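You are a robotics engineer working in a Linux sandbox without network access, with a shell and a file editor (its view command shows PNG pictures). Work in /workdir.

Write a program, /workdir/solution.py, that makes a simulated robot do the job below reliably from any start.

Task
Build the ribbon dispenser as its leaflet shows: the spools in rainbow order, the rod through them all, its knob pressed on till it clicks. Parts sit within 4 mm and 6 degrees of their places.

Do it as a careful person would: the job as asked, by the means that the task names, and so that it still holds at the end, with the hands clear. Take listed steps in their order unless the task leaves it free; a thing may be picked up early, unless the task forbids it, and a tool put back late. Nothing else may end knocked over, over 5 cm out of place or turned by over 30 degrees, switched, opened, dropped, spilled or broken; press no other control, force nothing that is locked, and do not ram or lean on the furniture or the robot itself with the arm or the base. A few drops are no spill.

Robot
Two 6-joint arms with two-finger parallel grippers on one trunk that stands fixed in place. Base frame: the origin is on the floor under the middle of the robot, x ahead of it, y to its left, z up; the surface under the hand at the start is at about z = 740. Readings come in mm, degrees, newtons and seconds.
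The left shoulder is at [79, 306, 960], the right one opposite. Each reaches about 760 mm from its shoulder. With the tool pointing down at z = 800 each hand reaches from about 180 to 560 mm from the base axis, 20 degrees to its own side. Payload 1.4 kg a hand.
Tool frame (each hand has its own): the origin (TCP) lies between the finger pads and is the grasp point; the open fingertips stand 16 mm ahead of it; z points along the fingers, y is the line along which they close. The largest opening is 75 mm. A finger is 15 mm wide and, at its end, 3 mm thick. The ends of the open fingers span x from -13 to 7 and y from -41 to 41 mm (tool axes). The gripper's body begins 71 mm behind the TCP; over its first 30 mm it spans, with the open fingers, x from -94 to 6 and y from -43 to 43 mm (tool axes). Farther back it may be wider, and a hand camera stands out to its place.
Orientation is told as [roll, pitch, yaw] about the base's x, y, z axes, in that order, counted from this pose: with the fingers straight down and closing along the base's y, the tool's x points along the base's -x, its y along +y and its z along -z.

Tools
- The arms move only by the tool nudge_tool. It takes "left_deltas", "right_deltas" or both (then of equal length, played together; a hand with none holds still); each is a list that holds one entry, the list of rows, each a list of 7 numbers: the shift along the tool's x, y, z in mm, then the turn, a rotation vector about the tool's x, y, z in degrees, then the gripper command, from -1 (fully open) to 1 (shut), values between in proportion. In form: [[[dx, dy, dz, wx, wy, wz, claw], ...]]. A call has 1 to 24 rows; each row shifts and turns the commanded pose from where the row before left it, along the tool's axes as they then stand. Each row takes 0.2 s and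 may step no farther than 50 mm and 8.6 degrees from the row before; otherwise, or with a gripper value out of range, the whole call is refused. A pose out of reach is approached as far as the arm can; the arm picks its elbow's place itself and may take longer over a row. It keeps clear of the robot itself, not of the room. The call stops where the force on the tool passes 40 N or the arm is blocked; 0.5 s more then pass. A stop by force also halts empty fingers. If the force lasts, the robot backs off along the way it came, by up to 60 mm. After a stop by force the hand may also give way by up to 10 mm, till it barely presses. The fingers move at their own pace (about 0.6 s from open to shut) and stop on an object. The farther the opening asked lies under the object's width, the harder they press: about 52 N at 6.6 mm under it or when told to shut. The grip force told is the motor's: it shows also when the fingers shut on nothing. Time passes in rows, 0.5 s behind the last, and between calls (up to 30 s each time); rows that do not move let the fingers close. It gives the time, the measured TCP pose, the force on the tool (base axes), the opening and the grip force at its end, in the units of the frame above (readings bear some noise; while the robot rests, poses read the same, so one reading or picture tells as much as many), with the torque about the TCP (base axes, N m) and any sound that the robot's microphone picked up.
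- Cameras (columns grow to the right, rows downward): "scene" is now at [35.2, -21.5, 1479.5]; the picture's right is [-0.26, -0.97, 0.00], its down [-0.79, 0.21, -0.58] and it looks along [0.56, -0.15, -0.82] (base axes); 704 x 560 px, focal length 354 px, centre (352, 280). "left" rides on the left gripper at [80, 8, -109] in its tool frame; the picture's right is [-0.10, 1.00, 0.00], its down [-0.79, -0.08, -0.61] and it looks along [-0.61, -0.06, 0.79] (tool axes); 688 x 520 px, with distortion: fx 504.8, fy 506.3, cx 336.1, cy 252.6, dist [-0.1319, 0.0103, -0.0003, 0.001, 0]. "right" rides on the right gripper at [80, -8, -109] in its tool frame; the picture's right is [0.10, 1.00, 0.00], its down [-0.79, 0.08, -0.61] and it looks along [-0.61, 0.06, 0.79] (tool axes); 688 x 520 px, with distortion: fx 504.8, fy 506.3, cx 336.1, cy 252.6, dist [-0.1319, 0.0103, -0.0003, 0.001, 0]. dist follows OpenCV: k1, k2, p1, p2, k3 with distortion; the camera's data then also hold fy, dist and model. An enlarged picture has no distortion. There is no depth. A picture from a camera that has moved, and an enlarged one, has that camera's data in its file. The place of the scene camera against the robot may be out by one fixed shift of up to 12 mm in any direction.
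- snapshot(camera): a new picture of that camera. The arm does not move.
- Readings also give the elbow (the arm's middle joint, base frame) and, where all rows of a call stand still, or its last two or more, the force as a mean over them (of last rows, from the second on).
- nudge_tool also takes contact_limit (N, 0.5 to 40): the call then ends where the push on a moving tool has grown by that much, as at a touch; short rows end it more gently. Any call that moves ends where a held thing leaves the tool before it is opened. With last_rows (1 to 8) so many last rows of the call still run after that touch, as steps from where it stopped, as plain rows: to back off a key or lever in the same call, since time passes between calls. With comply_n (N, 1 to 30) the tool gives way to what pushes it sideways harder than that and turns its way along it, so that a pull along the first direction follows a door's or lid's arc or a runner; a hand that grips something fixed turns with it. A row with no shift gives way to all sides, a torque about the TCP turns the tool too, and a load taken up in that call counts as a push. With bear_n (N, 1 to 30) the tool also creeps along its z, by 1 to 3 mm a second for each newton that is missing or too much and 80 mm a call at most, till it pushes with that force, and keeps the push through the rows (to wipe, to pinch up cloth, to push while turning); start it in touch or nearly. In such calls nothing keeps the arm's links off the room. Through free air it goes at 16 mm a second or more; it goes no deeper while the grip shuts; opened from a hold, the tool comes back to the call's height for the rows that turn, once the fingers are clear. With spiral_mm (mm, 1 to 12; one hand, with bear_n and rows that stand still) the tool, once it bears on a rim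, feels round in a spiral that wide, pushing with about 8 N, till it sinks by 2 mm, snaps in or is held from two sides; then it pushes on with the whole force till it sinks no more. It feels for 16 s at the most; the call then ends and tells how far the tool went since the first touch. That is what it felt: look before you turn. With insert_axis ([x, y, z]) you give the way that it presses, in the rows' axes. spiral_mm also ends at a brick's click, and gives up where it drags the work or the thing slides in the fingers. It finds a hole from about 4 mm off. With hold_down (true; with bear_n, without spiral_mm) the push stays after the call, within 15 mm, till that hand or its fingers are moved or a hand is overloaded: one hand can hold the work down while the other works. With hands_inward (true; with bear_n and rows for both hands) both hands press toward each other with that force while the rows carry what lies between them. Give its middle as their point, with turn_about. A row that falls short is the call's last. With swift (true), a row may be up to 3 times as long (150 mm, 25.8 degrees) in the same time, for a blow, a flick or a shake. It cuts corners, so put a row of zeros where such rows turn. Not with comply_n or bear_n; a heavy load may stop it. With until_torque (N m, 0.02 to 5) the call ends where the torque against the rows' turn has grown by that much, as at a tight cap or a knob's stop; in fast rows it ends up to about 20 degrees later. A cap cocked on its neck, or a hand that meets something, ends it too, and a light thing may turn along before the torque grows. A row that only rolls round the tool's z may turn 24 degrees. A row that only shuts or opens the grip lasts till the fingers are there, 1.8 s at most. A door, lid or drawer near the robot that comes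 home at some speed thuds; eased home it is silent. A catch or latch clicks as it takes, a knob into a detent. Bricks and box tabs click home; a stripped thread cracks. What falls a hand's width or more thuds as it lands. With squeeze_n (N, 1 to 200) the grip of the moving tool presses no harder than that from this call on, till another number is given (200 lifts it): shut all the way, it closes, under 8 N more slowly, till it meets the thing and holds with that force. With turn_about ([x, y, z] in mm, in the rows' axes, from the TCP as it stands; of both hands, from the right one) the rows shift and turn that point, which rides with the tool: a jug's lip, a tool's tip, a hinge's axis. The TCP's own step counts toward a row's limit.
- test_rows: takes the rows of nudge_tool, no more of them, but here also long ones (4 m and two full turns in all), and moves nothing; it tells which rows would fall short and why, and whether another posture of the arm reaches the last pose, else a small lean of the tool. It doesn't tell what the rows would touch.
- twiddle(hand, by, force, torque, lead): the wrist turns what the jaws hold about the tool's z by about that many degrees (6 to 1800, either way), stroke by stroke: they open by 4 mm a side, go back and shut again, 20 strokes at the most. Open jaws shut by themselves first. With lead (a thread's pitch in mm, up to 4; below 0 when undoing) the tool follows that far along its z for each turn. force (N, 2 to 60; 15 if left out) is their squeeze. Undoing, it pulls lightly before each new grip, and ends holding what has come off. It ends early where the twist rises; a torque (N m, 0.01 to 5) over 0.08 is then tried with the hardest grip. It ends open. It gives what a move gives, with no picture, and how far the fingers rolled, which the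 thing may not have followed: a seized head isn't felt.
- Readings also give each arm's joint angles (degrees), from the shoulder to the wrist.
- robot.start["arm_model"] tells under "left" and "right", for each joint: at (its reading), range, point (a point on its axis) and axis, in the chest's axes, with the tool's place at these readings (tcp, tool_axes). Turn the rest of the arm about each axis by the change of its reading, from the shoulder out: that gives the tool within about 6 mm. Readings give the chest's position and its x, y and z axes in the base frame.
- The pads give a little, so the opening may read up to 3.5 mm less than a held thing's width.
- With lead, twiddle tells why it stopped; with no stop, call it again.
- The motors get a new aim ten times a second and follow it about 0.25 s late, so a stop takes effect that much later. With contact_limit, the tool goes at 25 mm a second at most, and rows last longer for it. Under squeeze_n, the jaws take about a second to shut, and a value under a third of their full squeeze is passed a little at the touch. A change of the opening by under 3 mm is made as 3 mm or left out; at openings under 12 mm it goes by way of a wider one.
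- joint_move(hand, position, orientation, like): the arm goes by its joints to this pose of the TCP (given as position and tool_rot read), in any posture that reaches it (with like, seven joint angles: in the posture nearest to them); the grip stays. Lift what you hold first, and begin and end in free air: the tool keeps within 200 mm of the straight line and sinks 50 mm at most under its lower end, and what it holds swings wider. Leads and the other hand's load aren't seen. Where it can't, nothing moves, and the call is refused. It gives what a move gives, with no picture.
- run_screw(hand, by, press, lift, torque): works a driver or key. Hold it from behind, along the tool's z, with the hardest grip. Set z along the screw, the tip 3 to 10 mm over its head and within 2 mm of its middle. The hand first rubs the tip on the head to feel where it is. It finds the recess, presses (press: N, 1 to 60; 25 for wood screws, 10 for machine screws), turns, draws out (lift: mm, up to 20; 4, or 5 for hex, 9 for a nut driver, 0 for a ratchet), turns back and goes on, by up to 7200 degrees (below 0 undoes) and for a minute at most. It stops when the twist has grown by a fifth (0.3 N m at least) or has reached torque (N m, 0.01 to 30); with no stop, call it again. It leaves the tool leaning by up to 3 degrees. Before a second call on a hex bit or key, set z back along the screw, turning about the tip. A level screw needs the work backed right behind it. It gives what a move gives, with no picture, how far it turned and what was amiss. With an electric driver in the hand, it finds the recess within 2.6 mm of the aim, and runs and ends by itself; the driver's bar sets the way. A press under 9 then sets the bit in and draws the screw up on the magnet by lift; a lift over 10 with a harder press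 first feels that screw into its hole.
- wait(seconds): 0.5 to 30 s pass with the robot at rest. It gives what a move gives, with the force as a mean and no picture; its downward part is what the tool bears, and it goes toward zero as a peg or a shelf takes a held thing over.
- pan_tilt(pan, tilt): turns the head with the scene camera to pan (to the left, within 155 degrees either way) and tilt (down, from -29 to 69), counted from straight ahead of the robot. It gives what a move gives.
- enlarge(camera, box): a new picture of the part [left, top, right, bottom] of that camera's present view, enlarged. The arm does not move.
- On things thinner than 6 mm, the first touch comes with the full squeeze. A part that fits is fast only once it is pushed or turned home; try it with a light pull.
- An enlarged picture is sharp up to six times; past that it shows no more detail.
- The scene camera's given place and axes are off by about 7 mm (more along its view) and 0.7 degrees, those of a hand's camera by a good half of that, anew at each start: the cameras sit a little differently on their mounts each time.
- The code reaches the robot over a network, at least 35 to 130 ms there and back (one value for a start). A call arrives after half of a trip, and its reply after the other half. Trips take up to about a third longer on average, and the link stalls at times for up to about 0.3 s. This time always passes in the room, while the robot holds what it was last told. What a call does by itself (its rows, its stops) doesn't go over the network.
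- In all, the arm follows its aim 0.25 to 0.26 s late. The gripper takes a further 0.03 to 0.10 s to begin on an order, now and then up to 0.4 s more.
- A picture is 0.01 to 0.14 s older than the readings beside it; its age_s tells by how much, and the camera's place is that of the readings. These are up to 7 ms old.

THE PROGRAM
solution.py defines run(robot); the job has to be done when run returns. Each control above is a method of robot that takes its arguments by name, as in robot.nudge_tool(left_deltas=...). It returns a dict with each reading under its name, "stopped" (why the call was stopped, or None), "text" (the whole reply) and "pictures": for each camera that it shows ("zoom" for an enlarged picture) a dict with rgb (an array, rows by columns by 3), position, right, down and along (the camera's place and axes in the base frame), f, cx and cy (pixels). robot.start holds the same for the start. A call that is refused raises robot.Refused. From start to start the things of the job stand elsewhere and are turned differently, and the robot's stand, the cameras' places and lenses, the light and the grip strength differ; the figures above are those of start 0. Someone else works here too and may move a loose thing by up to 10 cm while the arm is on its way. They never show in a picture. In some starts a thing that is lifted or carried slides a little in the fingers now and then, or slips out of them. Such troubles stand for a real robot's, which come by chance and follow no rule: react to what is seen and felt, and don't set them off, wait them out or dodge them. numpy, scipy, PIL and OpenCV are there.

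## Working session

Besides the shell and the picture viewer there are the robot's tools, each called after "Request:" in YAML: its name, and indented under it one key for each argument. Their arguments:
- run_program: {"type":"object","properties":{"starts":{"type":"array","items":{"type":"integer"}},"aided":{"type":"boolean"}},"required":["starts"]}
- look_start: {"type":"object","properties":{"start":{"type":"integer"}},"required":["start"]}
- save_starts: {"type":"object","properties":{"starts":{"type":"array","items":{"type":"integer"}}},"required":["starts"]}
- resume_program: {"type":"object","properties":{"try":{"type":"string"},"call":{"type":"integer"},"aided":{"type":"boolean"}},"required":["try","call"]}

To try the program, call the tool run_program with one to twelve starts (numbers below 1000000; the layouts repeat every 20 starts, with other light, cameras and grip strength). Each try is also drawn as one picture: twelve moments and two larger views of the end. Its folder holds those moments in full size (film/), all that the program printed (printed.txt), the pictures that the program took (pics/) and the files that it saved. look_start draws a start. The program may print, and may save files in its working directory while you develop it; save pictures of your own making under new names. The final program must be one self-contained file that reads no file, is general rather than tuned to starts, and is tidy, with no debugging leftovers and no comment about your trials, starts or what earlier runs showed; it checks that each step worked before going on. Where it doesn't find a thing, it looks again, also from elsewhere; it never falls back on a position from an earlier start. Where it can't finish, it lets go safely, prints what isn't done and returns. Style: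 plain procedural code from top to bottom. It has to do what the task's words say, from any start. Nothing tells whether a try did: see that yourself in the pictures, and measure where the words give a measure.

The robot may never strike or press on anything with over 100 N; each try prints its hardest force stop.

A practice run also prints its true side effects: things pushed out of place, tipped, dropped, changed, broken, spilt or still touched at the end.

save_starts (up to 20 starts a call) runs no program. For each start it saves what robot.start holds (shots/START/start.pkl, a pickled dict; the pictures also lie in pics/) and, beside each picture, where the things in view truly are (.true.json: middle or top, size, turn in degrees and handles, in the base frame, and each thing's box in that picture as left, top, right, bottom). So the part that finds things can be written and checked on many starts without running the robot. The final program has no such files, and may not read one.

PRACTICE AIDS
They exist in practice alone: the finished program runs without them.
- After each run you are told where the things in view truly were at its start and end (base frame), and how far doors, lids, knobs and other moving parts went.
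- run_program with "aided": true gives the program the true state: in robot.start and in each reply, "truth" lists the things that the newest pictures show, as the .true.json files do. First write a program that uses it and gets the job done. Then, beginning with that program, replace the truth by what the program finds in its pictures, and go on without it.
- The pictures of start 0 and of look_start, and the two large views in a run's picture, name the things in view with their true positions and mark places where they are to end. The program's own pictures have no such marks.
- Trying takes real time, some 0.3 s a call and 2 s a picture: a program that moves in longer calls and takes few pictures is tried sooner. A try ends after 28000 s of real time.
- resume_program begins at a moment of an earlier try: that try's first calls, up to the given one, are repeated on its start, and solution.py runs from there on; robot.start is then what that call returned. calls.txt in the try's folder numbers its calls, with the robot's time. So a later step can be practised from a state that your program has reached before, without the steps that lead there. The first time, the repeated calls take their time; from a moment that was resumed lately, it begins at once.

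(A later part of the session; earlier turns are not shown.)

```bash
cd /workdir; cat src/d_vision.py src/e_motion.py
```

```text
# ---------------------------------------------------------------- pictures and edge fitting

def make_view(picture):
    """A picture without distortion, with its pinhole data and the camera's pose as the robot tells it."""
    rgb = picture["rgb"].astype(np.float32)
    f, cx, cy = picture["f"], picture["cx"] - 0.5, picture["cy"] - 0.5
    valid = np.ones(rgb.shape[:2], np.uint8)
    if "dist" in picture:
        lens = np.array([[f, 0, cx], [0, picture["fy"], cy], [0, 0, 1]])
        cx, cy = cx + 30, cy + 20
        maps = cv2.initUndistortRectifyMap(lens, np.array(picture["dist"]), None,
                                           np.array([[f, 0, cx], [0, f, cy], [0, 0, 1]]),
                                           (rgb.shape[1] + 60, rgb.shape[0] + 40), cv2.CV_32FC1)
        rgb = cv2.remap(rgb, *maps, cv2.INTER_CUBIC, borderMode=cv2.BORDER_REPLICATE)
        valid = cv2.remap(valid, *maps, cv2.INTER_NEAREST)
    valid = cv2.erode(valid, np.ones((9, 9), np.uint8), borderValue=0)
    told = shift(*picture["position"])
    told[:3, :3] = Rotation.from_matrix(np.c_[picture["right"], picture["down"], picture["along"]]).as_matrix()
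    rgb = cv2.GaussianBlur(rgb, (0, 0), 0.7)
    return {"rgb": rgb, "tone": np.log(np.maximum(rgb, 0) + 25), "valid": valid, "f": f, "centre": np.array([cx, cy]),
            "told": told, "pose": told.copy(), "riders": []}


def project(view, points):
    """Pixels of points that are given in the camera's frame."""
    return view["f"] * points[..., :2] / np.maximum(points[..., 2:], 1e-3) + view["centre"]


def pixel_values(image, pixels):
    """The image at the nearest pixels; zero outside of it."""
    u, v = np.rint(np.clip(pixels[..., 0], -1, 9999)).astype(int), np.rint(np.clip(pixels[..., 1], -1, 9999)).astype(int)
    inside = (u >= 0) & (v >= 0) & (u < image.shape[1]) & (v < image.shape[0])
    values = image[np.where(inside, v, 0), np.where(inside, u, 0)]
    values[~inside] = 0
    return values


def hidden(eye, points, things):
    """Which points a solid of these things hides from the eye."""
    result = np.zeros(len(points), bool)
    for thing in things:
        back = inv(thing["pose"])
        start = apply(back, eye)
        rays = apply(back, points) - start
        length = np.linalg.norm(rays, axis=1)
        rays /= length[:, None]
        for planes, middle, radius, _ in thing["shape"]["solids"]:
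            along = rays @ (middle - start)
            near = np.flatnonzero((norm(middle - start) ** 2 - along ** 2 < radius ** 2) & (along < length + radius) & ~result)
            if len(near):
                slope = rays[near] @ planes[:, :3].T
                reach = -(planes[:, :3] @ start + planes[:, 3] + 0.04) / np.where(np.abs(slope) < 1e-9, 1e-9, slope)
                enter = np.where(slope <= -1e-9, reach, 0).max(1)
                leave = np.where(slope > -1e-9, reach, 1e9).min(1)
                result[near] = (enter < leave) & (enter < length[near] - 0.2)
    return result


def thing_edges(thing, eye):
    """Points along a thing's edges and along the outlines of its round parts, with their directions."""
    shape = thing["shape"]
    points, tangents, line = [shape["points"]], [shape["tangents"]], [shape["line"]]
    x, _, z = apply(inv(thing["pose"]), eye)
    for radius, y0, y1 in shape["drums"]:
        if np.hypot(x, z) > radius:
            ys = np.linspace(y0, y1, round((y1 - y0) / 2) + 2)[1:-1]
            for angle in np.arctan2(z, x) + np.array([-1, 1]) * np.arccos(radius / np.hypot(x, z)):
                points.append(radius * np.array([np.cos(angle), 0, np.sin(angle)]) + ys[:, None] * Y)
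                tangents.append(np.tile(Y, (len(ys), 1)))
                line.append(np.zeros(len(ys), bool))
    return apply(thing["pose"], np.vstack(points)), np.vstack(tangents) @ thing["pose"][:3, :3].T, np.concatenate(line)


def visible_edges(view, things, others=(), margin=0):
    """The edges of these things that the view should show."""
    eye = view["pose"][:3, 3]
    points, tangents, line = (np.concatenate(c) for c in zip(*[thing_edges(thing, eye) for thing in things]))
    local = apply(inv(view["pose"]), points)
    pixels = project(view, local)
    size = np.array(view["valid"].shape[::-1])
    keep = (local[:, 2] > 25) & np.all((pixels > -margin) & (pixels < size + margin), axis=1)
    keep &= np.abs(np.sum(tangents * (points - eye), axis=1)) < 0.97 * np.linalg.norm(local, axis=1)
    riders = [dict(thing, pose=view["pose"] @ thing["pose"]) for thing in view["riders"]]
    keep[keep] = ~hidden(eye, points[keep], [*riders, *things, *others])
    return points[keep], tangents[keep], line[keep]


def edge_pixels(view, points, tangents):
    """Pixels of edge points and the unit normals of the edges in the picture."""
    back = inv(view["pose"])
    pixels = project(view, apply(back, points))
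    along = project(view, apply(back, points + 0.1 * tangents)) - pixels
    along /= np.linalg.norm(along, axis=1, keepdims=True) + 1e-12
    return pixels, np.c_[-along[:, 1], along[:, 0]]


def find_edges(view, pixels, normals, line, reach):
    """Up to four edges (or bright lines) across each pixel's normal: their distances and their strengths."""
    steps = np.arange(-reach - 3, reach + 4)
    along = np.c_[normals[:, 1], -normals[:, 0]] * np.where(line, 2.5, 0.8)[:, None]
    profile = 0
    for side in range(-2, 3):
        where = ((pixels + side * along)[:, None] + steps[:, None] * normals[:, None]).astype(np.float32)
        profile = profile + cv2.remap(view["tone"], where, None, cv2.INTER_LINEAR, borderMode=cv2.BORDER_REPLICATE) / 5
    step = np.linalg.norm(profile[:, 3:-1] - profile[:, 1:-3], axis=2) / 0.07
    grey = profile.mean(2)
    ridge = np.minimum(grey[:, 2:-2] - grey[:, :-4], grey[:, 2:-2] - grey[:, 4:])
    crest = (grey[:, 2:-2] - (grey[:, :-4] + grey[:, 4:]) / 2) / 0.015
    response = np.where(line[:, None], crest, step)
    before, here, after = response[:, :-2], response[:, 1:-1], response[:, 2:]
    peak = (here >= before) & (here > after) & (here > 0.6) & (~line[:, None] | (ridge[:, 1:-1] > 0))
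    place = steps[3:-3] + 0.5 * (before - after) / np.minimum(before - 2 * here + after, -1e-6)
    strength = np.where(peak, here, 0)
    best = np.argsort(-strength, axis=1)[:, :4]
    strength = np.take_along_axis(strength, best, 1)
    strength *= strength > 0.25 * strength[:, :1]
    strength *= pixel_values(view["valid"], pixels)[:, None]
    return np.where(strength > 0, np.take_along_axis(place, best, 1), 1e3), strength


def edge_slopes(view, points, normals, pose, is_camera):
    """How far edge pixels move along their normals for small steps of a pose along its own axes."""
    back = inv(view["pose"])
    local = apply(back, points)
    pull = np.c_[normals, -np.sum(normals * local[:, :2], axis=1) / local[:, 2]] * view["f"] / local[:, 2:]
    if is_camera:
        pull = -pull
    pull = pull @ (back @ pose)[:3, :3]
    return np.c_[pull, np.radians(np.cross(apply(inv(pose), points), pull))]


def settle_fit(slopes, places, weight, stiffness, astray, scales):
    """The robust least-squares step that lays predicted edges on found ones, held back by a prior."""
    step = np.zeros(len(astray))
    for scale in scales:
        gaps = places - (slopes @ step)[:, None]
        nearest = np.abs(gaps).argmin(1)[:, None]
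        gap, place = np.take_along_axis(gaps, nearest, 1)[:, 0], np.take_along_axis(places, nearest, 1)[:, 0]
        trust = weight * np.exp(-0.5 * np.minimum(gap / scale, 9) ** 2) * (np.abs(gap) < 4 * scale) / max(scale, 1) ** 2
        information = (slopes.T * trust) @ slopes
        step = np.linalg.solve(information + stiffness, (slopes.T * trust) @ place - stiffness @ astray)
    return step, gap, information


def stiffness_of(sigma):
    sigma = np.asarray(sigma, float)
    return np.diag(sigma ** -2.0) if sigma.ndim == 1 else np.linalg.inv(sigma)


def fit(views, subject, things, others, sigma, prior=None, reaches=(10, 5, 3)):
    """Refine the pose of a view or of a thing from the edges of the things; tell how well they match."""
    prior = subject["pose"] if prior is None else prior
    stiffness = stiffness_of(sigma)
    result = {"match": 0.0, "count": 0, "score": 0.0, "information": np.zeros((6, 6))}
    for reach in reaches:
        parts = []
        for view in views:
            points, tangents, line = visible_edges(view, things, others)
            pixels, normals = edge_pixels(view, points, tangents)
            keep = pixel_values(view["valid"], pixels) > 0
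            if keep.any():
                places, _ = find_edges(view, pixels[keep], normals[keep], line[keep], reach)
                parts.append((edge_slopes(view, points[keep], normals[keep], subject["pose"], subject is view), places, line[keep]))
        if not parts:
            return result
        slopes, places, line = (np.concatenate(c) for c in zip(*parts))
        step, gap, information = settle_fit(slopes, places, np.where(line, 0.3, 1.0), stiffness,
                                            untwist(inv(prior) @ subject["pose"]), np.geomspace(reach / 2, 0.8, 8))
        subject["pose"] = subject["pose"] @ twist(step)
        hit = np.exp(-0.5 * np.minimum(np.abs(gap), 9) ** 2)
        weight = np.where(line, 0.3, 1.0)
        result = {"match": float(hit @ weight / weight.sum()), "count": float(weight.sum()), "score": float(hit @ weight),
                  "information": information}
    return result


def edge_maps(view):
    """Half-size maps of how edge-like the picture is across each of eight directions."""
    if "maps" not in view:
        tone = cv2.resize(view["tone"], None, fx=0.5, fy=0.5, interpolation=cv2.INTER_AREA)
        du, dv = cv2.Sobel(tone, -1, 1, 0) / 4, cv2.Sobel(tone, -1, 0, 1) / 4
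        uu, vv, uv = (du * du).sum(2), (dv * dv).sum(2), (du * dv).sum(2)
        size, direction = np.sqrt(uu + vv), np.arctan2(2 * uv, uu - vv) / 2
        size = size / (size + 0.2) * (size > 0.7 * cv2.dilate(size, np.ones((3, 3), np.uint8)))
        size *= cv2.resize(view["valid"], size.shape[::-1], interpolation=cv2.INTER_NEAREST)
        maps = [size * np.cos(direction - k * np.pi / 8) ** 12 for k in range(8)]
        view["maps"] = np.array([cv2.GaussianBlur(cv2.dilate(m, np.ones((2, 2), np.uint8)), (0, 0), 1.0) for m in maps], np.float32)
    return view["maps"]


def best_slide(view, pixels, normals, reach):
    """The slide in the picture, within reach, that lays these edge pixels best on edges; and its score."""
    half = int(reach / 2)
    pad = 2 * half + 1
    if view.get("padded", (None,))[0] != pad:
        view["padded"] = pad, np.pad(edge_maps(view), ((0, 0), (pad, pad), (pad, pad)))
    windows = np.lib.stride_tricks.sliding_window_view(view["padded"][1], (pad, pad), axis=(1, 2))
    u, v = (np.clip(np.rint(pixels[:, k] / 2) + pad - half, 0, windows.shape[2 - k] - 1).astype(int) for k in (0, 1))
    total = windows[np.rint(np.arctan2(normals[:, 1], normals[:, 0]) * 8 / np.pi).astype(int) % 8, v, u].mean(0)
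    row, column = np.unravel_index(total.argmax(), total.shape)
    return 2.0 * np.array([column - half, row - half]), float(total.max())


def search(view, subject, things, others, sigma, reach, tries=60, keep=5):
    """Like fit, for a pose that is known only roughly: many guesses are slid over the picture first."""
    prior, stiffness, is_camera = subject["pose"], stiffness_of(sigma), subject is view
    points, tangents, line = visible_edges(view, things, others, reach / 2)
    stride = np.count_nonzero(~line) // 300 + 1
    points, tangents = points[~line][::stride], tangents[~line][::stride]
    guesses = [(0.0, prior)]
    spread = np.linalg.cholesky(np.linalg.inv(stiffness))
    for draw in np.random.default_rng(0).normal(size=(tries if len(points) > 10 else 0, 6)):
        pose, carry, slide, score = prior @ twist(spread @ draw), np.eye(4), None, 0.0
        wanted = edge_pixels(dict(view, pose=prior) if is_camera else view, points, tangents)[0]
        for _ in range(2):
            for _ in range(2):
                subject["pose"], carry = pose, np.eye(4) if is_camera else pose @ inv(prior)
                there = apply(carry, points)
                pixels = project(view, apply(inv(view["pose"]), there))
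                slopes = np.array([edge_slopes(view, there, np.tile(n, (len(there), 1)), pose, is_camera).mean(0) for n in np.eye(2)])
                gain = np.linalg.solve(stiffness + slopes.T @ slopes * 4, slopes.T * 4)
                pose = pose @ twist(gain @ (wanted - pixels).mean(0))
            subject["pose"], carry = pose, np.eye(4) if is_camera else pose @ inv(prior)
            if slide is None:
                pixels, normals = edge_pixels(view, apply(carry, points), tangents @ carry[:3, :3].T)
                slide, score = best_slide(view, pixels, normals, reach)
                wanted = pixels + slide
        guesses.append((score, pose))
    results = []
    for _, pose in [guesses[0], *sorted(guesses[1:], key=lambda guess: -guess[0])[:keep]]:
        subject["pose"] = pose
        results.append((fit([view], subject, things, others, sigma, prior, (16, 10, 5, 3)), subject["pose"]))
    result, subject["pose"] = max(results, key=lambda r: r[0]["score"] * r[0]["match"])
    return result


# ---------------------------------------------------------------- moving

FAST, BRISK, SLOW, CREEP = (35.0, 6.0), (15.0, 4.0), (6.0, 2.0), (1.2, 0.6)


def take_reading(job, reading):
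    job["reading"] = reading
    for hand in HANDS:
        job[hand]["told"] = told_tool(reading, hand)


def width_of(job, hand):
    return job["reading"][hand + "_width"]


def path_through(start, aims, pace):
    """Poses no farther apart than the pace (mm, degrees), from a start through these aims."""
    path = []
    for aim in aims:
        first, last = tool_numbers(start), tool_numbers(aim)
        count = int(max(norm((last - first)[:3]) / pace[0], norm((last - first)[3:]) / pace[1])) + 1
        shares = np.arange(1, count + 1) / count
        if pace == FAST and count > 1:
            shares = np.r_[0.3 / count, shares[:-1], 1 - 0.4 / count, 1 - 0.1 / count, 1]
        path += [tool_pose(row[:3], row[3], row[4:]) for row in first + np.outer(shares, last - first)]
        start = aim
    return path


def drive(job, paths, **options):
    """Lead the commanded poses of one or both hands along paths; tell whether they got to the end."""
    length = max(len(path) for path in paths.values())
    for hand, path in paths.items():
        forget_local_error(job[hand], norm(offset(job[hand]["aim"], path[-1]) * [1, 1, 1, 3, 3, 3]))
    for first in range(0, length, 24):
        rows = {}
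        for hand, path in paths.items():
            arm, rows[hand + "_deltas"] = job[hand], [[]]
            for k in range(first, min(first + 24, length)):
                aim = path[min(k, len(path) - 1)]
                rows[hand + "_deltas"][0].append([*untwist(inv(arm["aim"]) @ aim).tolist(), arm["claw"]])
                arm["aim"] = aim
        take_reading(job, job["robot"].nudge_tool(**rows, **options))
        remark = job["reading"]["text"].split("clock")[0]
        if job["reading"]["stopped"] or "stopped" in remark or "short" in remark:
            for hand in paths:
                job[hand]["aim"] = moved(job[hand]["told"], job[hand]["lag"])
            return False
    return True


def aim_for(job, hand, pose):
    return moved(told_for(job, hand, pose), job[hand]["lag"])


def travel(job, routes, pace=FAST):
    """Take one or both tools through true poses in free air; tell whether they arrived."""
    paths = {hand: path_through(job[hand]["aim"], [aim_for(job, hand, pose) for pose in poses], pace)
             for hand, poses in routes.items()}
    arrived = drive(job, paths)
    for hand in routes:
        job[hand]["lag"] = np.clip(offset(job[hand]["told"], job[hand]["aim"]), -20, 20)
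    return arrived


def set_opening(job, hand, width, **options):
    job[hand]["claw"] = float(np.clip(1 - width / 37.5, -1, 1))
    drive(job, {hand: [job[hand]["aim"]] * 2}, **options)


def glide(job, hand, aims, pace=SLOW, **options):
    return drive(job, {hand: path_through(job[hand]["aim"], aims, pace)}, **options)


def run_in(job, hand, aim, away):
    """Come to an aim with each joint turning the same way as every time, so that their friction repeats."""
    by_joint = both_parts(job["kit"]) @ error_slopes(job, hand, inv(job["kit"]) @ aim)[:, :6]
    wag = -np.sign(by_joint[:3, 0] @ by_joint[:3, 4])
    away = both_parts(job["kit"]) @ np.r_[away, 0, 0, 0]
    arm = job[hand]
    first = moved(aim, away + by_joint @ [0.9, 0, 0, 0, 0.9 * wag, 0.9])
    arrived = drive(job, {hand: path_through(arm["aim"], [first], BRISK) + [first] + path_through(first, [moved(aim, away / 2), aim], (4.0, 1.0))})
    arm["lag"] = np.clip(offset(arm["told"], arm["aim"]), -20, 20)
    return arrived
```

```bash
cd /workdir; cat src/f_look.py src/g_find.py
```

```text
# ---------------------------------------------------------------- looking

# Tints as log(red / green) and log(green / blue), less those of the mat.
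TINTS = {"board": (0.27, 0.18), "wood": (0.26, 0.28), "white": (0.13, 0.07), "teal": (-0.31, 0.0), "red": (0.78, 0.0),
         "orange": (0.5, 0.52), "yellow": (0.21, 0.68), "green": (-0.28, 0.42), "blue": (-0.25, -0.35), "purple": (0.34, -0.53)}
MAT = {"kind": "mat", "shape": SHAPES["mat"], "pose": shift(-35)}


def tint_image(view):
    tone = cv2.GaussianBlur(view["tone"], (0, 0), 1.0)
    return tone[..., :2] - tone[..., 1:]


def pixels_of(view, points):
    return project(view, apply(inv(view["pose"]), points))


def on_level(view, pixels, height):
    """The points at this height that lie behind the pixels."""
    rays = np.c_[(np.asarray(pixels) - view["centre"]) / view["f"], np.ones(len(pixels))] @ view["pose"][:3, :3].T
    return view["pose"][:3, 3] + rays * (height - view["pose"][2, 3]) / rays[:, 2:]


def colour_mask(view, colour):
    """Where the picture has this colour, in light or in shade. The white parts have wooden rims."""
    if "tint" not in view:
        tint = tint_image(view)
        pixels = pixels_of(view, np.mgrid[-190:120:7.0, -385:385:7.0, 0:1].reshape(3, -1).T)
        seen = pixel_values(tint, pixels[pixel_values(view["valid"], pixels) > 0])
        seen = seen[np.abs(seen - (-0.04, 0.07)).max(1) < 0.09]
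        view["tint"] = tint - (np.median(seen, axis=0) if len(seen) > 20 else (-0.04, 0.07))
    if colour not in view:
        wanted = np.array(TINTS[colour], np.float32)
        share = np.clip(view["tint"] @ wanted / (wanted @ wanted), 0.7, 1.3)
        view[colour] = view["valid"] * (np.linalg.norm(view["tint"] - share[..., None] * wanted, axis=2) < 0.035 + 0.12 * norm(wanted))
    return view[colour] | colour_mask(view, "wood") | colour_mask(view, "board") if colour == "white" else view[colour]


def largest_patch(mask):
    count, labels, stats, _ = cv2.connectedComponentsWithStats(mask)
    return np.argwhere(labels == 1 + stats[1:, cv2.CC_STAT_AREA].argmax())[:, ::-1] if count > 1 else np.zeros((0, 2))


def find_kit(view, board):
    """The kit's frame in the robot's, from a scene picture: the wooden board on the green mat."""
    tint = tint_image(view)
    grey = view["tone"].mean(2)
    tint = tint - np.median(tint[grey > np.median(grey)], axis=0)
    mat = largest_patch(cv2.morphologyEx(((tint[..., 0] < -0.045) & (tint[..., 1] > -0.04)).astype(np.uint8), cv2.MORPH_OPEN, np.ones((3, 3))))
    if len(mat) < 500:
        return None
    inside = cv2.fillConvexPoly(np.zeros_like(view["valid"]), cv2.convexHull(mat.astype(np.int32)), 1)
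    view["tint"] = tint - np.median(tint[mat[:, 1], mat[:, 0]], axis=0)
    wood = largest_patch(cv2.morphologyEx(colour_mask(view, "board") * inside, cv2.MORPH_CLOSE, np.ones((5, 5))))
    if len(wood) < 100:
        return None
    _, (length, width), yaw = cv2.minAreaRect(on_level(view, mat, 745)[:, :2].astype(np.float32))
    yaw = (yaw + 90 * (length > width) + 90) % 180 - 90
    view["pose"] = inv(shift(*on_level(view, wood, 760).mean(0)[:2], 745) @ turn(Z, yaw)) @ view["told"]
    if search(view, view, [board, MAT], [], [10, 10, 12, 1.5, 1.5, 2], 24, 40, 4)["match"] < 0.35:
        return None
    kit = view["told"] @ inv(view["pose"])
    return shift(*kit[:3, 3]) @ turn(Z, untwist(kit)[5])


def standing(job):
    """The parts that stand somewhere, as far as is known, with the board and the mat."""
    return [job["board"], MAT, *(part for part in job["parts"] if not any(part is job[hand]["held"] for hand in HANDS))]


def scene_view(job):
    """The mat and its surroundings, pieced together from two enlarged scene pictures."""
    whole = job["scene"]
    corners = pixels_of(whole, box_corners((-300, 190), (-490, 490), (0, 60)))
    (left, top), (right, bottom) = (np.clip(c, 0, whole["valid"].shape[::-1]).astype(int).tolist() for c in (corners.min(0), corners.max(0)))
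    f = 1100.0
    centre = (whole["centre"] + 0.5 - (left, top)) * f / whole["f"]
    size = (np.array([right - left, bottom - top]) * f / whole["f"]).astype(int).tolist()
    rgb = np.zeros((size[1], size[0], 3), np.uint8)
    for box in ([left, top, (left + right) // 2 + 3, bottom], [(left + right) // 2 - 3, top, right, bottom]):
        part = job["robot"].enlarge(camera="scene", box=box)["pictures"]["zoom"]
        scale = f / part["f"]
        corner = centre - 0.5 - scale * (np.array([part["cx"], part["cy"]]) - 0.5)
        cv2.warpAffine(part["rgb"], np.c_[scale * np.eye(2), corner], size, rgb, cv2.INTER_LINEAR, cv2.BORDER_TRANSPARENT)
    view = make_view(dict(part, rgb=rgb, f=f, cx=centre[0], cy=centre[1]))
    view["pose"] = whole["pose"]
    return view


def calibrate_mount(job, hand):
    """Where the hand's camera truly sits, from how it sees the open fingers."""
    view = make_view(job["robot"].snapshot(camera=hand)["pictures"][hand])
    view["pose"] = TOLD_MOUNT[hand]
    fingers = {"shape": finger_outline(width_of(job, hand)), "pose": np.eye(4)}
    if search(view, view, [fingers], [], [3, 3, 5, 0.3, 0.3, 0.3], 40, 20, 3)["match"] < 0.7:
        return False
    job[hand]["mount"] = view["pose"]
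    return True


def hand_things(job, hand):
    """A gripper and what it holds, in the kit's frame."""
    arm, tool = job[hand], tool_now(job, hand)
    things = [{"shape": gripper_shape(round(width_of(job, hand))), "pose": tool}]
    if arm["held"] is not None:
        arm["held"]["pose"] = tool @ arm["grasp"]
        things.append(arm["held"])
    return things


def hand_picture(job, hand, spot):
    """A new picture of a hand's camera; enlarged round a spot, if one is given."""
    if spot is None:
        return job["robot"].snapshot(camera=hand)["pictures"][hand]
    whole = job["robot"].start["pictures"][hand]
    local = apply(inv(tool_now(job, hand) @ job[hand]["mount"]), spot)
    size = np.array(whole["rgb"].shape[1::-1])
    half = size * min(0.5, 170 * whole["f"] / max(local[2], 100) / size[0])
    middle = np.clip(whole["f"] * local[:2] / max(local[2], 100) + (whole["cx"], whole["cy"]), half, size - half)
    return job["robot"].enlarge(camera=hand, box=np.r_[middle - half, middle + half].astype(int).tolist())["pictures"]["zoom"]


def hand_view(job, hand, spot=None):
    """A picture of a hand's camera, placed by what it shows of the kit. This also corrects the arm's error model."""
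    arm = job[hand]
    view = make_view(hand_picture(job, hand, spot))
    arm["told"] = view["told"] @ inv(TOLD_MOUNT[hand])
    tool, slopes = tool_now(job, hand), error_slopes(job, hand, told_now(job, hand))
    view["pose"] = prior = tool @ arm["mount"]
    view["riders"] = [dict(thing, pose=inv(prior) @ thing["pose"]) for thing in hand_things(job, hand)]
    doubt = doubt_at(slopes @ arm["doubt"] @ slopes.T, shift(*tool[:3, 3]), prior)
    things, others = standing(job), hand_things(job, OTHER[hand])
    spread = np.sqrt(np.trace(doubt[3:, 3:]))
    result = fit([view], view, things, others, 2 * doubt, prior, (16, 10, 5, 3))
    if spread > 1.5 or result["match"] < 0.6:
        view["pose"] = prior
        result = search(view, view, things, others, doubt + np.diag([4, 4, 4, 0.3, 0.3, 0.3]), (30 + 15 * spread) * view["f"] / 500, 40, 5)
    view["match"] = result["match"] if result["count"] > 40 else 0.0
    if view["match"] > 0.5:
        result = fit([view], view, things[:2], things[2:] + others, [1, 1, 1, 0.3, 0.3, 0.3], None, (3, 3))
        noise = np.linalg.inv(result["information"] / 4 + stiffness_of([1, 1, 1, 0.3, 0.3, 0.3])) + np.diag([0.01] * 3 + [0.001] * 3)
        learn_error(job, hand, view["pose"] @ inv(arm["mount"]), doubt_at(noise, view["pose"], shift(*tool[:3, 3])))
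    view["pose"], view["riders"] = tool_now(job, hand) @ arm["mount"], []
    return view


# ---------------------------------------------------------------- finding the parts

RAINBOW = ("red", "orange", "yellow", "green", "blue", "purple")
PARTS = [*(("spool", colour, 1) for colour in RAINBOW), ("plate", "wood", 2), ("divider", "white", 5),
         ("rod", "wood", 1), ("rail", "teal", 2), ("knob", "teal", 1)]
MIDDLES = {"board": 10 * Z, "plate": 42 * Z, "divider": 37 * Z, "rail": 10 * Z, "spool": 0 * Z, "rod": 0 * Z, "knob": 0 * Z}

# The ways that a part can rest on the mat: the height of its middle, and how it is turned.
RESTS = {"board": [(10, X, 0)], "plate": [(42, X, 0), (3, X, 90)], "divider": [(37, X, 0), (2, X, 90)], "spool": [(28, X, 0), (11, X, 90)],
         "rod": [(16, X, 0), (8.7, X, -2)], "knob": [(12, X, 0), (11.5, X, 90), (11.5, X, -90)],
         "rail": [(10, Y, 0), (3, Y, 90), (10, Y, 180)]}


def new_part(kind, colour, pose):
    return {"kind": kind, "colour": colour, "shape": SHAPES[kind], "pose": pose, "place": None}


def middle_of(part):
    return apply(part["pose"], MIDDLES[part["kind"]])


def resting_doubt(part, mm, degrees):
    return doubt_at([mm, mm, mm if part["kind"] == "rod" else 0.4, 0.7, 0.7, degrees], shift(*middle_of(part)[:2], 0), part["pose"])


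def inner_points(part, eye):
    points = apply(inv(part["pose"]), thing_edges(part, eye)[0])
    points = points[::len(points) // 40 + 1]
    return apply(part["pose"], points - np.clip(points - MIDDLES[part["kind"]], -2, 2))


def coverage(view, part, mask, others):
    """How much of what should be seen of a part has its colour."""
    points = inner_points(part, view["pose"][:3, 3])
    pixels = pixels_of(view, points)
    seen = (pixel_values(view["valid"], pixels) > 0) & ~hidden(view["pose"][:3, 3], points, others)
    return float(pixel_values(mask, pixels[seen]).sum() / max(seen.sum(), 8))


def guess_poses(view, kind, rest, mask):
    """A few different poses, resting in this way, that lay a part best on its colour and on edges."""
    height, axis, angle = rest
    spots = np.mgrid[-330:220:3.0, -520:520:3.0, 0:1].reshape(3, -1).T
    spots = spots[pixel_values(cv2.dilate(mask, np.ones((9, 9), np.uint8)), pixels_of(view, spots + height * Z)) > 0]
    eye, maps, guesses, poses = view["pose"][:3, 3], edge_maps(view), [], []
    for yaw in np.arange(0, 360 if kind in ("rod", "knob") else 180, 3 if kind in ("rod", "rail", "board") else 8) if len(spots) else ():
        part = new_part(kind, None, shift(0, 0, height) @ turn(Z, yaw) @ turn(axis, angle) @ shift(*-MIDDLES[kind]))
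        inner, here = inner_points(part, eye - spots.mean(0)), spots
        for stride, most in ((5, 1500), (1, 400)):
            covered = pixel_values(mask, pixels_of(view, here[:, None] + inner[::stride])).mean(1)
            keep = np.argsort(-covered)[:min(most, np.count_nonzero(covered > 0.35))]
            here, covered = here[keep], covered[keep]
        if len(here):
            points, tangents, _ = (a[::len(a) // 80 + 1] for a in thing_edges(part, eye - here.mean(0)))
            pixels, normals = edge_pixels(view, (here[:, None] + points).reshape(-1, 3), np.tile(tangents, (len(here), 1)))
            u, v = (np.clip(np.rint(pixels[:, k] / 2), 0, maps.shape[2 - k] - 1).astype(int) for k in (0, 1))
            edges = maps[np.rint(np.arctan2(normals[:, 1], normals[:, 0]) * 8 / np.pi).astype(int) % 8, v, u]
            scores = edges.reshape(len(here), -1).mean(1) * np.minimum(covered, 0.8)
            guesses += [(scores[k], shift(*here[k]) @ part["pose"]) for k in np.argsort(-scores)[:20]]
    for _, pose in sorted(guesses, key=lambda guess: -guess[0]):
        if len(poses) < 5 and all(norm(offset(pose, other) / [7, 7, 7, 15, 15, 15]) > 1 for other in poses):
            poses.append(pose)
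    return poses


def quality(view, part, result, others):
    """How well a fitted part agrees with the picture's edges and colours, from 0 to 1."""
    covered = coverage(view, part, colour_mask(view, part["colour"]), others)
    return result["match"] * min(covered / 0.7, 1) * min(result["count"] / 25, 1)


def find_part(view, kind, colour, others):
    """The best match of a part that is none of the others, or None."""
    free = colour_mask(view, colour).copy()
    for thing in others:
        for *_, corners in thing["shape"]["solids"]:
            local = apply(inv(view["pose"]) @ thing["pose"], corners)
            if local[:, 2].min() > 20 and (thing.get("kind") != "board" or colour in ("white", "wood")):
                cv2.fillConvexPoly(free, cv2.convexHull(project(view, local).astype(np.int32)), 0)
    if colour == "white":
        behind = on_level(view, np.argwhere(free)[:, ::-1], 0)
        free[free > 0] = (np.abs(behind[:, :2] - (-35, 0)) < (160, 390)).all(1)
    found = [new_part(kind, colour, pose) for rest in RESTS[kind] for pose in guess_poses(view, kind, rest, free)]
    for part in found:
        result = fit([view], part, [part], others, resting_doubt(part, 5, 8), None, (10, 6, 4, 3))
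        part["quality"] = quality(view, part, result, others)
    taken = [middle_of(thing) for thing in others if thing.get("kind") in MIDDLES]
    found = [part for part in found if all(norm(middle_of(part) - middle) > 15 for middle in taken)]
    best = max(found, key=lambda part: part["quality"], default=None)
    return best if best and best["quality"] > 0.55 else None


def missing_parts(job):
    have = [(part["kind"], part["colour"]) for part in job["parts"]]
    return [(kind, colour) for kind, colour, count in PARTS for _ in range(count - have.count((kind, colour)))]


def find_missing(job, view):
    hands = hand_things(job, "left") + hand_things(job, "right")
    for kind, colour in missing_parts(job):
        part = find_part(view, kind, colour, standing(job) + hands)
        if part:
            job["parts"].append(part)


def review(job, view):
    """Refine the poses of the loose parts that a view shows well."""
    hands = hand_things(job, "left") + hand_things(job, "right")
    for part in standing(job)[2:]:
        others, prior = [thing for thing in standing(job) + hands if thing is not part], part["pose"]
        result = fit([view], part, [part], others, resting_doubt(part, 5, 4), None, (20, 12, 6, 3))
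        if result["count"] < 50 or quality(view, part, result, others) < 0.6:
            part["pose"] = prior


def check_board(job):
    """See with the scene camera whether the board has been shifted; what sits in it has gone along."""
    whole, board = job["scene"], job["board"]
    corners = pixels_of(whole, apply(board["pose"], box_corners((-80, 80), (-140, 140), (0, 30))))
    box = np.clip([corners.min(0), corners.max(0)], 0, whole["valid"].shape[::-1]).astype(int).ravel().tolist()
    view = dict(make_view(job["robot"].enlarge(camera="scene", box=box)["pictures"]["zoom"]), pose=whole["pose"])
    others, seen = standing(job)[2:] + hand_things(job, "left") + hand_things(job, "right"), dict(board)
    result = fit([view], seen, [seen], others, [4, 4, 0.01, 0.01, 0.01, 2], None, (20, 10, 5, 3))
    if result["count"] < 60:
        return
    if result["match"] < 0.55:
        seen = find_part(scene_view(job), "board", "board", [thing for thing in others if thing.get("place") is None])
    if seen:
        step = untwist(inv(board["pose"]) @ seen["pose"])
        step = np.r_[step[:2], 0, 0, 0, (step[5] + 90) % 180 - 90]
        if norm(step * [1, 1, 0, 0, 0, 2]) > 0.5:
            carry = board["pose"] @ twist(step) @ inv(board["pose"])
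            for thing in [board, *(part for part in standing(job)[2:] if part["place"] is not None)]:
                thing["pose"] = carry @ thing["pose"]
```

```bash
cd /workdir; cat src/h_plan.py src/i_hands.py src/j_task.py
```

```text
# ---------------------------------------------------------------- choosing grasps

GRIP_WIDTH = {"plate": 6, "divider": 4, "spool": 55, "rod": 24, "knob": 24, "rail": 6}
ENTRY = {"rod": -210.0, "knob": 24.0}
CLEAR_HEIGHT = 108.0
LEAFLET_X = 160.0


def gap_to(points, thing):
    """How far the nearest of these points is from a thing; below zero if it is inside."""
    local, gap = apply(inv(thing["pose"]), points), 50.0
    for planes, middle, radius, _ in thing["shape"]["solids"]:
        near = local[np.sum((local - middle) ** 2, axis=1) < (radius + 15) ** 2]
        if len(near):
            gap = min(gap, (near @ planes[:, :3].T + planes[:, 3]).max(1).min())
    return gap


def clearance(tool, width, things):
    """The least gap between a gripper and the things, the table and the leaflet."""
    gripper = {"shape": gripper_shape(round(width)), "pose": tool}
    points = apply(tool, gripper["shape"]["points"])
    things = [thing for thing in things if thing["shape"]["solids"] and norm(thing["pose"][:2, 3] - tool[:2, 3]) < 260]
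    gaps = [points[:, 2].min(), LEAFLET_X - points[:, 0].max(), *(gap_to(points, thing) for thing in things)]
    return min(gaps + [gap_to(apply(thing["pose"], thing["shape"]["points"]), gripper) for thing in things])


def room_at(job, hand, tool):
    """The room (degrees or mm) that a true pose of the tool leaves to the limits of the arm."""
    rough = joint_turns(job[hand], job["kit"] @ tool)[1]
    return joint_turns(job[hand], told_for(job, hand, tool))[1] if -12 < rough < 35 else rough


def grasps_for(kind):
    """Poses of the tool in a part's own frame, each with how little it is liked."""
    grasps = []
    for pitch in range(0, 61, 5) if kind in ("plate", "divider") else ():
        lean = turn(Y, -pitch)
        if kind == "plate":
            grasps += [(shift(x, 0, 76) @ lean @ DOWN, abs(pitch - 10) / 15 - x / 30) for x in (0, -20)]
        else:
            grasps.append((shift(0, 0, 46) @ lean @ shift(0, 0, 21) @ DOWN, abs(pitch - 10) / 15))
    for tilt in range(0, 51, 5) if kind == "spool" else ():
        grasps += [(turn(X, tilt) @ shift(0, y, back) @ turn(Z, 90) @ DOWN, abs(y) / 4 + (back - 8) / 6)
                   for y in (-2, 0, 2) for back in (8, 11)]
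    for tilt in range(20, 56, 5) if kind == "rod" else ():
        grasps.append((shift(0, -104, 0) @ turn(X, tilt) @ shift(0, 0, 8) @ turn(Z, 90) @ DOWN, abs(tilt - 40) / 15))
    for tilt in range(30, 56, 5) if kind == "knob" else ():
        grasps.append((shift(0, 2, 0) @ turn(X, -tilt) @ shift(0, 0, 9) @ turn(Z, -90) @ DOWN, abs(tilt - 45) / 15))
    for tilt in range(-10, 41, 10) if kind == "rail" else ():
        grasps += [(shift(0, y, 26) @ turn(X, tilt) @ turn(Z, 90) @ DOWN, abs(tilt) / 15 - y / 20) for y in (0, -25, -50)]
    return grasps


def likenesses(kind, pose):
    """Poses in which a part looks the same as in this one, each with how little it is liked."""
    if kind in ("plate", "divider", "rail"):
        return [(pose, 0.0), (pose @ turn(Z, 180), 0.0)]
    upright = pose @ turn(Y, np.degrees(np.arctan2(pose[2, 0], pose[2, 2])))
    rolled = [(upright @ turn(Y, roll), abs(roll) / 15) for roll in (0, -5, 5, -10, 10, -20, 20, -30, 30, -40, 40)]
    return [(pose @ turn(Z, flip), cost) for pose, cost in rolled for flip in ((0, 180) if kind == "spool" else (0,))]


def carry_lift(kind, pose):
    """How far a part in this pose has to be lifted to pass over everything."""
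    corners = np.vstack([solid[3] for solid in SHAPES[kind]["solids"]])
    return CLEAR_HEIGHT - apply(pose, corners)[:, 2].min()


def best_likeness(job, hand, kind, likes, entry, grasp, width, things, limit):
    """The cost, if under a limit, of reaching a part with this grasp, and the likeness of its pose that is best for it."""
    best, lift = (limit, None), carry_lift(kind, likes[0][0])
    for like, cost in likes:
        tool = like @ grasp
        if cost < best[0] and tool[2, 2] < -0.4:
            room = room_at(job, hand, shift(0, entry, lift) @ tool) + 4
            for y in {0, entry} if room > 5 else ():
                room = min(room, room_at(job, hand, shift(0, y, 0) @ tool))
            cost += max(0, 14 - room) / 3
            if room > 5 and cost < best[0]:
                gap = clearance(tool, width, things)
                cost += max(0, 3 - gap) + 3 * max(0, -gap)
                best = (cost, like) if gap > -2 and cost < best[0] else best
    return best


def plan_carry(job, hand, part, start, goal):
    """The best grasp for taking a part from one pose to another with this hand, or None."""
    kind, best = part["kind"], None
    things = [thing for thing in standing(job) if thing is not part]
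    ends = ("goal", likenesses(kind, goal), ENTRY.get(kind, 0), 5), ("start", likenesses(kind, start), 0, 14)
    for grasp, cost in sorted(grasps_for(kind), key=lambda pair: pair[1]):
        plan = {"hand": hand, "grasp": grasp, "cost": cost}
        for name, likes, entry, spare in ends:
            limit = (best["cost"] if best else 30) - plan["cost"]
            cost, plan[name] = best_likeness(job, hand, kind, likes, entry, grasp, GRIP_WIDTH[kind] + spare, things, limit)
            plan["cost"] += cost
            if plan[name] is None:
                break
        else:
            best = plan
    if best:
        like = inv(goal) @ best["goal"]
        best.update(goal=goal, start=best["start"] @ inv(like), grasp=like @ best["grasp"])
    return best


def watch_pose(job, hand):
    """A pose of the idle hand, well off to its side, from which its camera sees the board."""
    options = []
    for round_by in range(10, 51, 10):
        for roll in range(-80, 81, 10):
            sight = turn(Z, -SIDE[hand] * (90 - round_by)) @ turn(Y, 35)
            pose = shift(0, 0, 60) @ sight @ shift(-510) @ turn(X, roll) @ turn(Y, -68) @ DOWN @ shift(*-job[hand]["mount"][:3, 3])
            points = joint_axes(job[hand], job["kit"] @ pose)[0]
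            out = norm((points[5] - points[0])[:2])
            options.append((min(room_at(job, hand, pose), 12) + min(out, 260) / 10 - abs(roll) / 30 - abs(round_by - 35) / 10, pose))
    return max(options, key=lambda pair: pair[0])[1]


# ---------------------------------------------------------------- taking, lining up and letting go

GRIP_DOUBT = [1.5, 0.7, 1.5, 1.0, 1.5, 1.0]


def go_over(job, hand, pose):
    """Take the tool up, across and down to a pose, so that it and what it holds pass over everything."""
    now = tool_now(job, hand)
    points = np.vstack([apply(inv(now) @ thing["pose"], thing["shape"]["points"]) for thing in hand_things(job, hand)])
    route = [lifted(end, max(0, CLEAR_HEIGHT - apply(end, points)[:, 2].min())) for end in (now, pose)]
    job[hand]["watching"] = False
    return travel(job, {hand: [*route, pose]})


def stand_by(job, hand):
    if not job[hand].get("watching") and job[hand]["held"] is None:
        job[hand]["claw"] = -1.0
        go_over(job, hand, watch_pose(job, hand))
        job[hand]["watching"] = True


def look_at(job, hand, part, watched=False):
    """Measure a part, held or standing, with the hand's camera and perhaps the other's. Tell whether it was seen."""
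    views = [hand_view(job, hand)]
    if watched and job[OTHER[hand]].get("watching"):
        views.append(hand_view(job, OTHER[hand], (middle_of(part) + (0, 0, BOARD_TOP)) / 2))
    views = [view for view in views if view["match"] > 0.45]
    others = [thing for thing in standing(job) + hand_things(job, "left") + hand_things(job, "right") if thing is not part]
    held, tool, prior = job[hand]["held"] is part, tool_now(job, hand), part["pose"]
    doubt = doubt_at(GRIP_DOUBT, tool, prior) if held else resting_doubt(part, 1.5, 1.5)
    result = fit(views, part, [part], others, doubt)
    if views and result["match"] < 0.65:
        first, part["pose"] = part["pose"], prior
        search(views[-1], part, [part], others, 9 * doubt, 50, 40, 4)
        second = fit(views, part, [part], others, 9 * doubt, prior)
        part["pose"], result = (part["pose"], second) if second["match"] > result["match"] + 0.05 else (first, result)
    part["quality"] = result["match"] * min(result["count"] / 15, 1)
    if part["quality"] < 0.45:
        part["pose"] = prior
        return False
    if held:
        job[hand]["grasp"] = inv(tool) @ part["pose"]
    return True


def holding(job, hand):
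    return width_of(job, hand) > max(1.0, GRIP_WIDTH[job[hand]["held"]["kind"]] - 6)


def take(job, part, plan):
    """Look at a part, close the fingers on it and tell whether they hold it."""
    hand, grasp, arm = plan["hand"], plan["grasp"], job[plan["hand"]]
    part["pose"] = plan["start"]
    stand_by(job, OTHER[hand])
    arm["claw"] = 1 - min(GRIP_WIDTH[part["kind"]] + 14, 75) / 37.5
    go_over(job, hand, lifted(part["pose"] @ grasp, 50))
    if not look_at(job, hand, part):
        return False
    for height, tolerance in ((25, 1.2), (0, 2.0)):
        for _ in range(3):
            aim = aim_for(job, hand, lifted(part["pose"] @ grasp, height))
            run_in(job, hand, aim, 12 * Z) if height else travel(job, {hand: [lifted(part["pose"] @ grasp, 0)]}, SLOW)
            if not look_at(job, hand, part):
                return False
            if np.abs(offset(tool_now(job, hand), lifted(part["pose"] @ grasp, height))).max() < tolerance:
                break
    set_opening(job, hand, 0)
    arm["held"], arm["grasp"] = part, inv(tool_now(job, hand)) @ part["pose"]
    if not holding(job, hand):
        arm["held"] = None
        return False
    look_at(job, hand, part)
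    return True


def aim_with(job, hand, pose):
    """The aim that takes the held part to a pose."""
    return aim_for(job, hand, pose @ inv(job[hand]["grasp"]))


def line_up(job, hand, target, away, tolerance):
    """Bring the held part to a pose in free air, by sight."""
    part = job[hand]["held"]
    for _ in range(5):
        run_in(job, hand, aim_with(job, hand, target), away)
        if not holding(job, hand) or not look_at(job, hand, part, True):
            return False
        if np.all(np.abs(offset(part["pose"], target)) < tolerance):
            break
    return True


def let_go(job, hand, back=(0, 0, 45)):
    """Ease the push, open the fingers a little and draw them off."""
    arm, part = job[hand], job[hand]["held"]
    tool = tool_now(job, hand)
    part["pose"] = tool @ arm["grasp"]
    glide(job, hand, [aim_for(job, hand, tool)])
    set_opening(job, hand, GRIP_WIDTH[part["kind"]] + 8)
    arm["held"] = None
    glide(job, hand, [aim_for(job, hand, shift(*np.multiply(back, 0.4)) @ tool)])
    travel(job, {hand: [shift(*back) @ tool]}, BRISK)


# ---------------------------------------------------------------- the steps of the leaflet

def held_error(job, hand, goal):
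    """The shift and turn of the held part away from a goal, along the goal's axes."""
    return untwist(inv(goal) @ tool_now(job, hand) @ job[hand]["grasp"])


def feel_along(job, hand, poses, pace=CREEP):
    """Lead the held part through poses, whatever it touches; tell whether it is still held and seen."""
    glide(job, hand, [aim_with(job, hand, pose) for pose in poses], pace)
    return holding(job, hand) and look_at(job, hand, job[hand]["held"], True)


def seat_sheet(job, hand, goal):
    """Put a plate or a divider into its slot: the near corner first, then up to the slot's end, then straight down."""
    def at(x, y, z, tilt):
        return goal @ shift(x - 28, y, z + BOARD_TOP - SLOT_FLOOR) @ turn(Y, -tilt) @ shift(28, 0, 0)

    for attempt in range(4):
        sweep = 2.5 + attempt
        way = [at(1.5, 0, -5, 4), at(1.5, sweep, -6, 4), at(1.5, -sweep, -6, 4), at(1.5, 0, -6, 4), at(-3, 0, -7, 4),
               at(-2, 0, -11, 3), at(0, 0, -14, 0), at(0, 0, -17, 0)]
        if not line_up(job, hand, at(1.5, 0, 3, 4), 12 * Z, [1.2, 1.2, 2.5, 0.8, 1.5, 0.6]) or not feel_along(job, hand, way):
            return False
        if held_error(job, hand, goal)[2] < 2:
            return True
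    return False


def seat_spool(job, hand, goal):
    """Lower a spool between its two walls onto the ridges."""
    over = 77 if abs(untwist(inv(job["board"]["pose"]) @ goal)[1]) > 60 else 67
    for _ in range(4):
        if not line_up(job, hand, lifted(goal, over), 12 * Z, [1.5, 1.0, 3, 1.0, 5, 1.0]):
            return False
        for height, pace in ((50, (4.0, 1.0)), (8, SLOW), (-1.5, CREEP)):
            if not feel_along(job, hand, [lifted(goal, height)], pace):
                return False
            if held_error(job, hand, goal)[2] > height + 5:
                break
        else:
            return True
        glide(job, hand, [aim_with(job, hand, lifted(goal, over + 8))])
    return False


def seat_rod(job, hand, goal):
    """Thread the rod from the right through plates, dividers and spools, till its head meets the plate."""
    if not line_up(job, hand, goal @ shift(0, ENTRY["rod"], 0), -12 * goal[:3, 1], [1.2, 3, 1.2, 0.4, 5, 0.4]):
        return False
    for y in (-190, -140, -90, -30, -14, 0):
        for attempt in range(4):
            if not feel_along(job, hand, [goal @ shift(0, y, 0)], SLOW if -190 < y < -20 else (2.5, 1.0)):
                return False
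            if held_error(job, hand, goal)[1] > y - 6:
                break
        else:
            return False
    return True


def seat_knob(job, hand, goal):
    part = job[hand]["held"]
    if not line_up(job, hand, goal @ shift(0, ENTRY["knob"], 0), 12 * goal[:3, 1], [0.8, 3, 0.8, 1, 5, 1]):
        return False
    feel_along(job, hand, [goal @ shift(0, 8, 0)])
    for k in range(12):
        drive(job, {h: path_through(job[h]["aim"], [shift(0, -SIDE[h] * 6, 0) @ job[h]["aim"]], CREEP) for h in HANDS})
        log(k, *[fmt(held_error(job, h, np.eye(4))) + fmt(job["reading"][h + "_ft_force"]) + fmt(offset(job[h]["told"], job[h]["aim"])) for h in HANDS])
        if "click" in job["reading"]["text"]:
            log(job["reading"]["text"])
            break
    drive(job, {h: path_through(job[h]["aim"], [aim_for(job, h, tool_now(job, h))], SLOW) for h in HANDS})
    look_at(job, hand, part)
    return True


def seat_rail(job, hand, goal):
    """Lay a rail into the plates' notches: it is swept crosswise till it drops halfway, then lengthwise."""
    def at(x, y, z, yaw=0.0, tilt=0.0):
        return goal @ shift(x, y - PLATE_Y, z) @ turn(Z, yaw) @ turn(X, tilt) @ shift(0, PLATE_Y, 0)

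    for attempt in range(3):
        if not line_up(job, hand, at(0, 0, 23, 0, 1), 12 * Z, [1.0, 1.0, 2, 0.5, 1.0, 0.3]):
            return False
        for _ in range(5):
            height = held_error(job, hand, goal)[2]
            if height > 14:
                way = [at(x, 0, 14, 0, 1) for x in (0, 3.5, -3.5, 0)] + [at(0, 0, 12, yaw) for yaw in (0, 1.5, -1.5, 0)] + [at(0, 0, 4)]
            elif height > 2:
                way = [at(0, y, 4) for y in (0, 10, -10, 0)] + [at(0, 0, -5)]
            else:
                return True
            if not feel_along(job, hand, way):
                return False
    return False


SEATERS = {"plate": seat_sheet, "divider": seat_sheet, "spool": seat_spool, "rod": seat_rod, "knob": seat_knob, "rail": seat_rail}


def put(job, part, plan, place):
    hand, kind = plan["hand"], part["kind"]
    if not take(job, part, plan):
        return False
    part["place"] = None
    glide(job, hand, [aim_with(job, hand, lifted(part["pose"], 16))])
    check_board(job)
    goal = job["board"]["pose"] @ place
    go_over(job, hand, goal @ shift(0, ENTRY.get(kind, 0), carry_lift(kind, goal)) @ inv(job[hand]["grasp"]))
    if not holding(job, hand) or not look_at(job, hand, part, True):
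        return False
    seated = SEATERS[kind](job, hand, goal)
    part["place"] = place
    if kind == "rod":
        return seated
    let_go(job, hand)
    if job[OTHER[hand]]["held"] is not None:
        let_go(job, OTHER[hand])
    look_at(job, hand, part, True)
    return seated


def fill(job, kind, colour, place, relays=()):
    loose = [part for part in job["parts"] if (part["kind"], part["colour"]) == (kind, colour) and part["place"] is None]
    part = min(loose, key=lambda part: middle_of(part) @ (1, 0.1, 0))
    board = job["board"]["pose"]
    routes = [[(plan_carry(job, hand, part, part["pose"], board @ place), place)] for hand in HANDS]
    if all(plan is None or plan["cost"] > 2.5 for (plan, _), in routes):
        routes += [[(plan_carry(job, hand, part, part["pose"], board @ relay), relay),
                    (plan_carry(job, OTHER[hand], part, board @ relay, board @ place), place)] for hand in HANDS for relay in relays]
    route = min((route for route in routes if all(plan for plan, _ in route)), key=lambda route: max(plan["cost"] for plan, _ in route) + len(route))
    for plan, stop in route:
        plan = plan_carry(job, plan["hand"], part, part["pose"], job["board"]["pose"] @ stop)
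        if not put(job, part, plan, stop):
            return False
    return True


def begin(robot):
    job = {"robot": robot, "kit": np.eye(4), "board": new_part("board", "board", np.eye(4)), "parts": [],
           **{hand: new_arm(robot.start, hand) for hand in HANDS}}
    take_reading(job, robot.start)
    for hand in HANDS:
        calibrate_mount(job, hand)
    travel(job, {hand: [tool_pose((230, SIDE[hand] * 530, 1000), SIDE[hand] * 35)] for hand in HANDS})
    robot.pan_tilt(pan=0, tilt=62)
    job["scene"] = make_view(robot.snapshot(camera="scene")["pictures"]["scene"])
    job["kit"] = find_kit(job["scene"], job["board"])
    view = scene_view(job)
    search(view, view, standing(job), [], [4, 4, 4, 0.4, 0.4, 0.4], 16, 20, 3)
    job["scene"]["pose"] = view["pose"]
    find_missing(job, view)
    for hand in HANDS:
        for x, y, yaw, lean in ((-60, 100, -20, 15), (-60, 220, 25, 0)):
            travel(job, {hand: [tool_pose((x, SIDE[hand] * y, 230), SIDE[hand] * yaw, (0, -lean))]})
            view = hand_view(job, hand)
        review(job, view)
        find_missing(job, view)
        stand_by(job, hand)
        hand_view(job, hand)
    return job


def steps():
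    ends = [shift(0, y, SLOT_FLOOR) for y in (-PLATE_Y, PLATE_Y)]
    slots = [shift(0, y, SLOT_FLOOR) for y in DIVIDER_YS]
    return [*(("plate", "wood", place, ends[k + 1:]) for k, place in enumerate(ends)),
            *(("divider", "white", place, slots[k + 1:]) for k, place in enumerate(slots)),
            *(("spool", colour, shift(0, 75 - 30 * k, AXIS_HEIGHT), []) for k, colour in enumerate(RAINBOW)),
            ("rod", "wood", shift(0, -3, AXIS_HEIGHT), []), ("knob", "teal", shift(0, 106, AXIS_HEIGHT), []),
            *(("rail", "teal", shift(x, 0, PLATE_TOP - 20), []) for x in (RAIL_X, -RAIL_X))]
```

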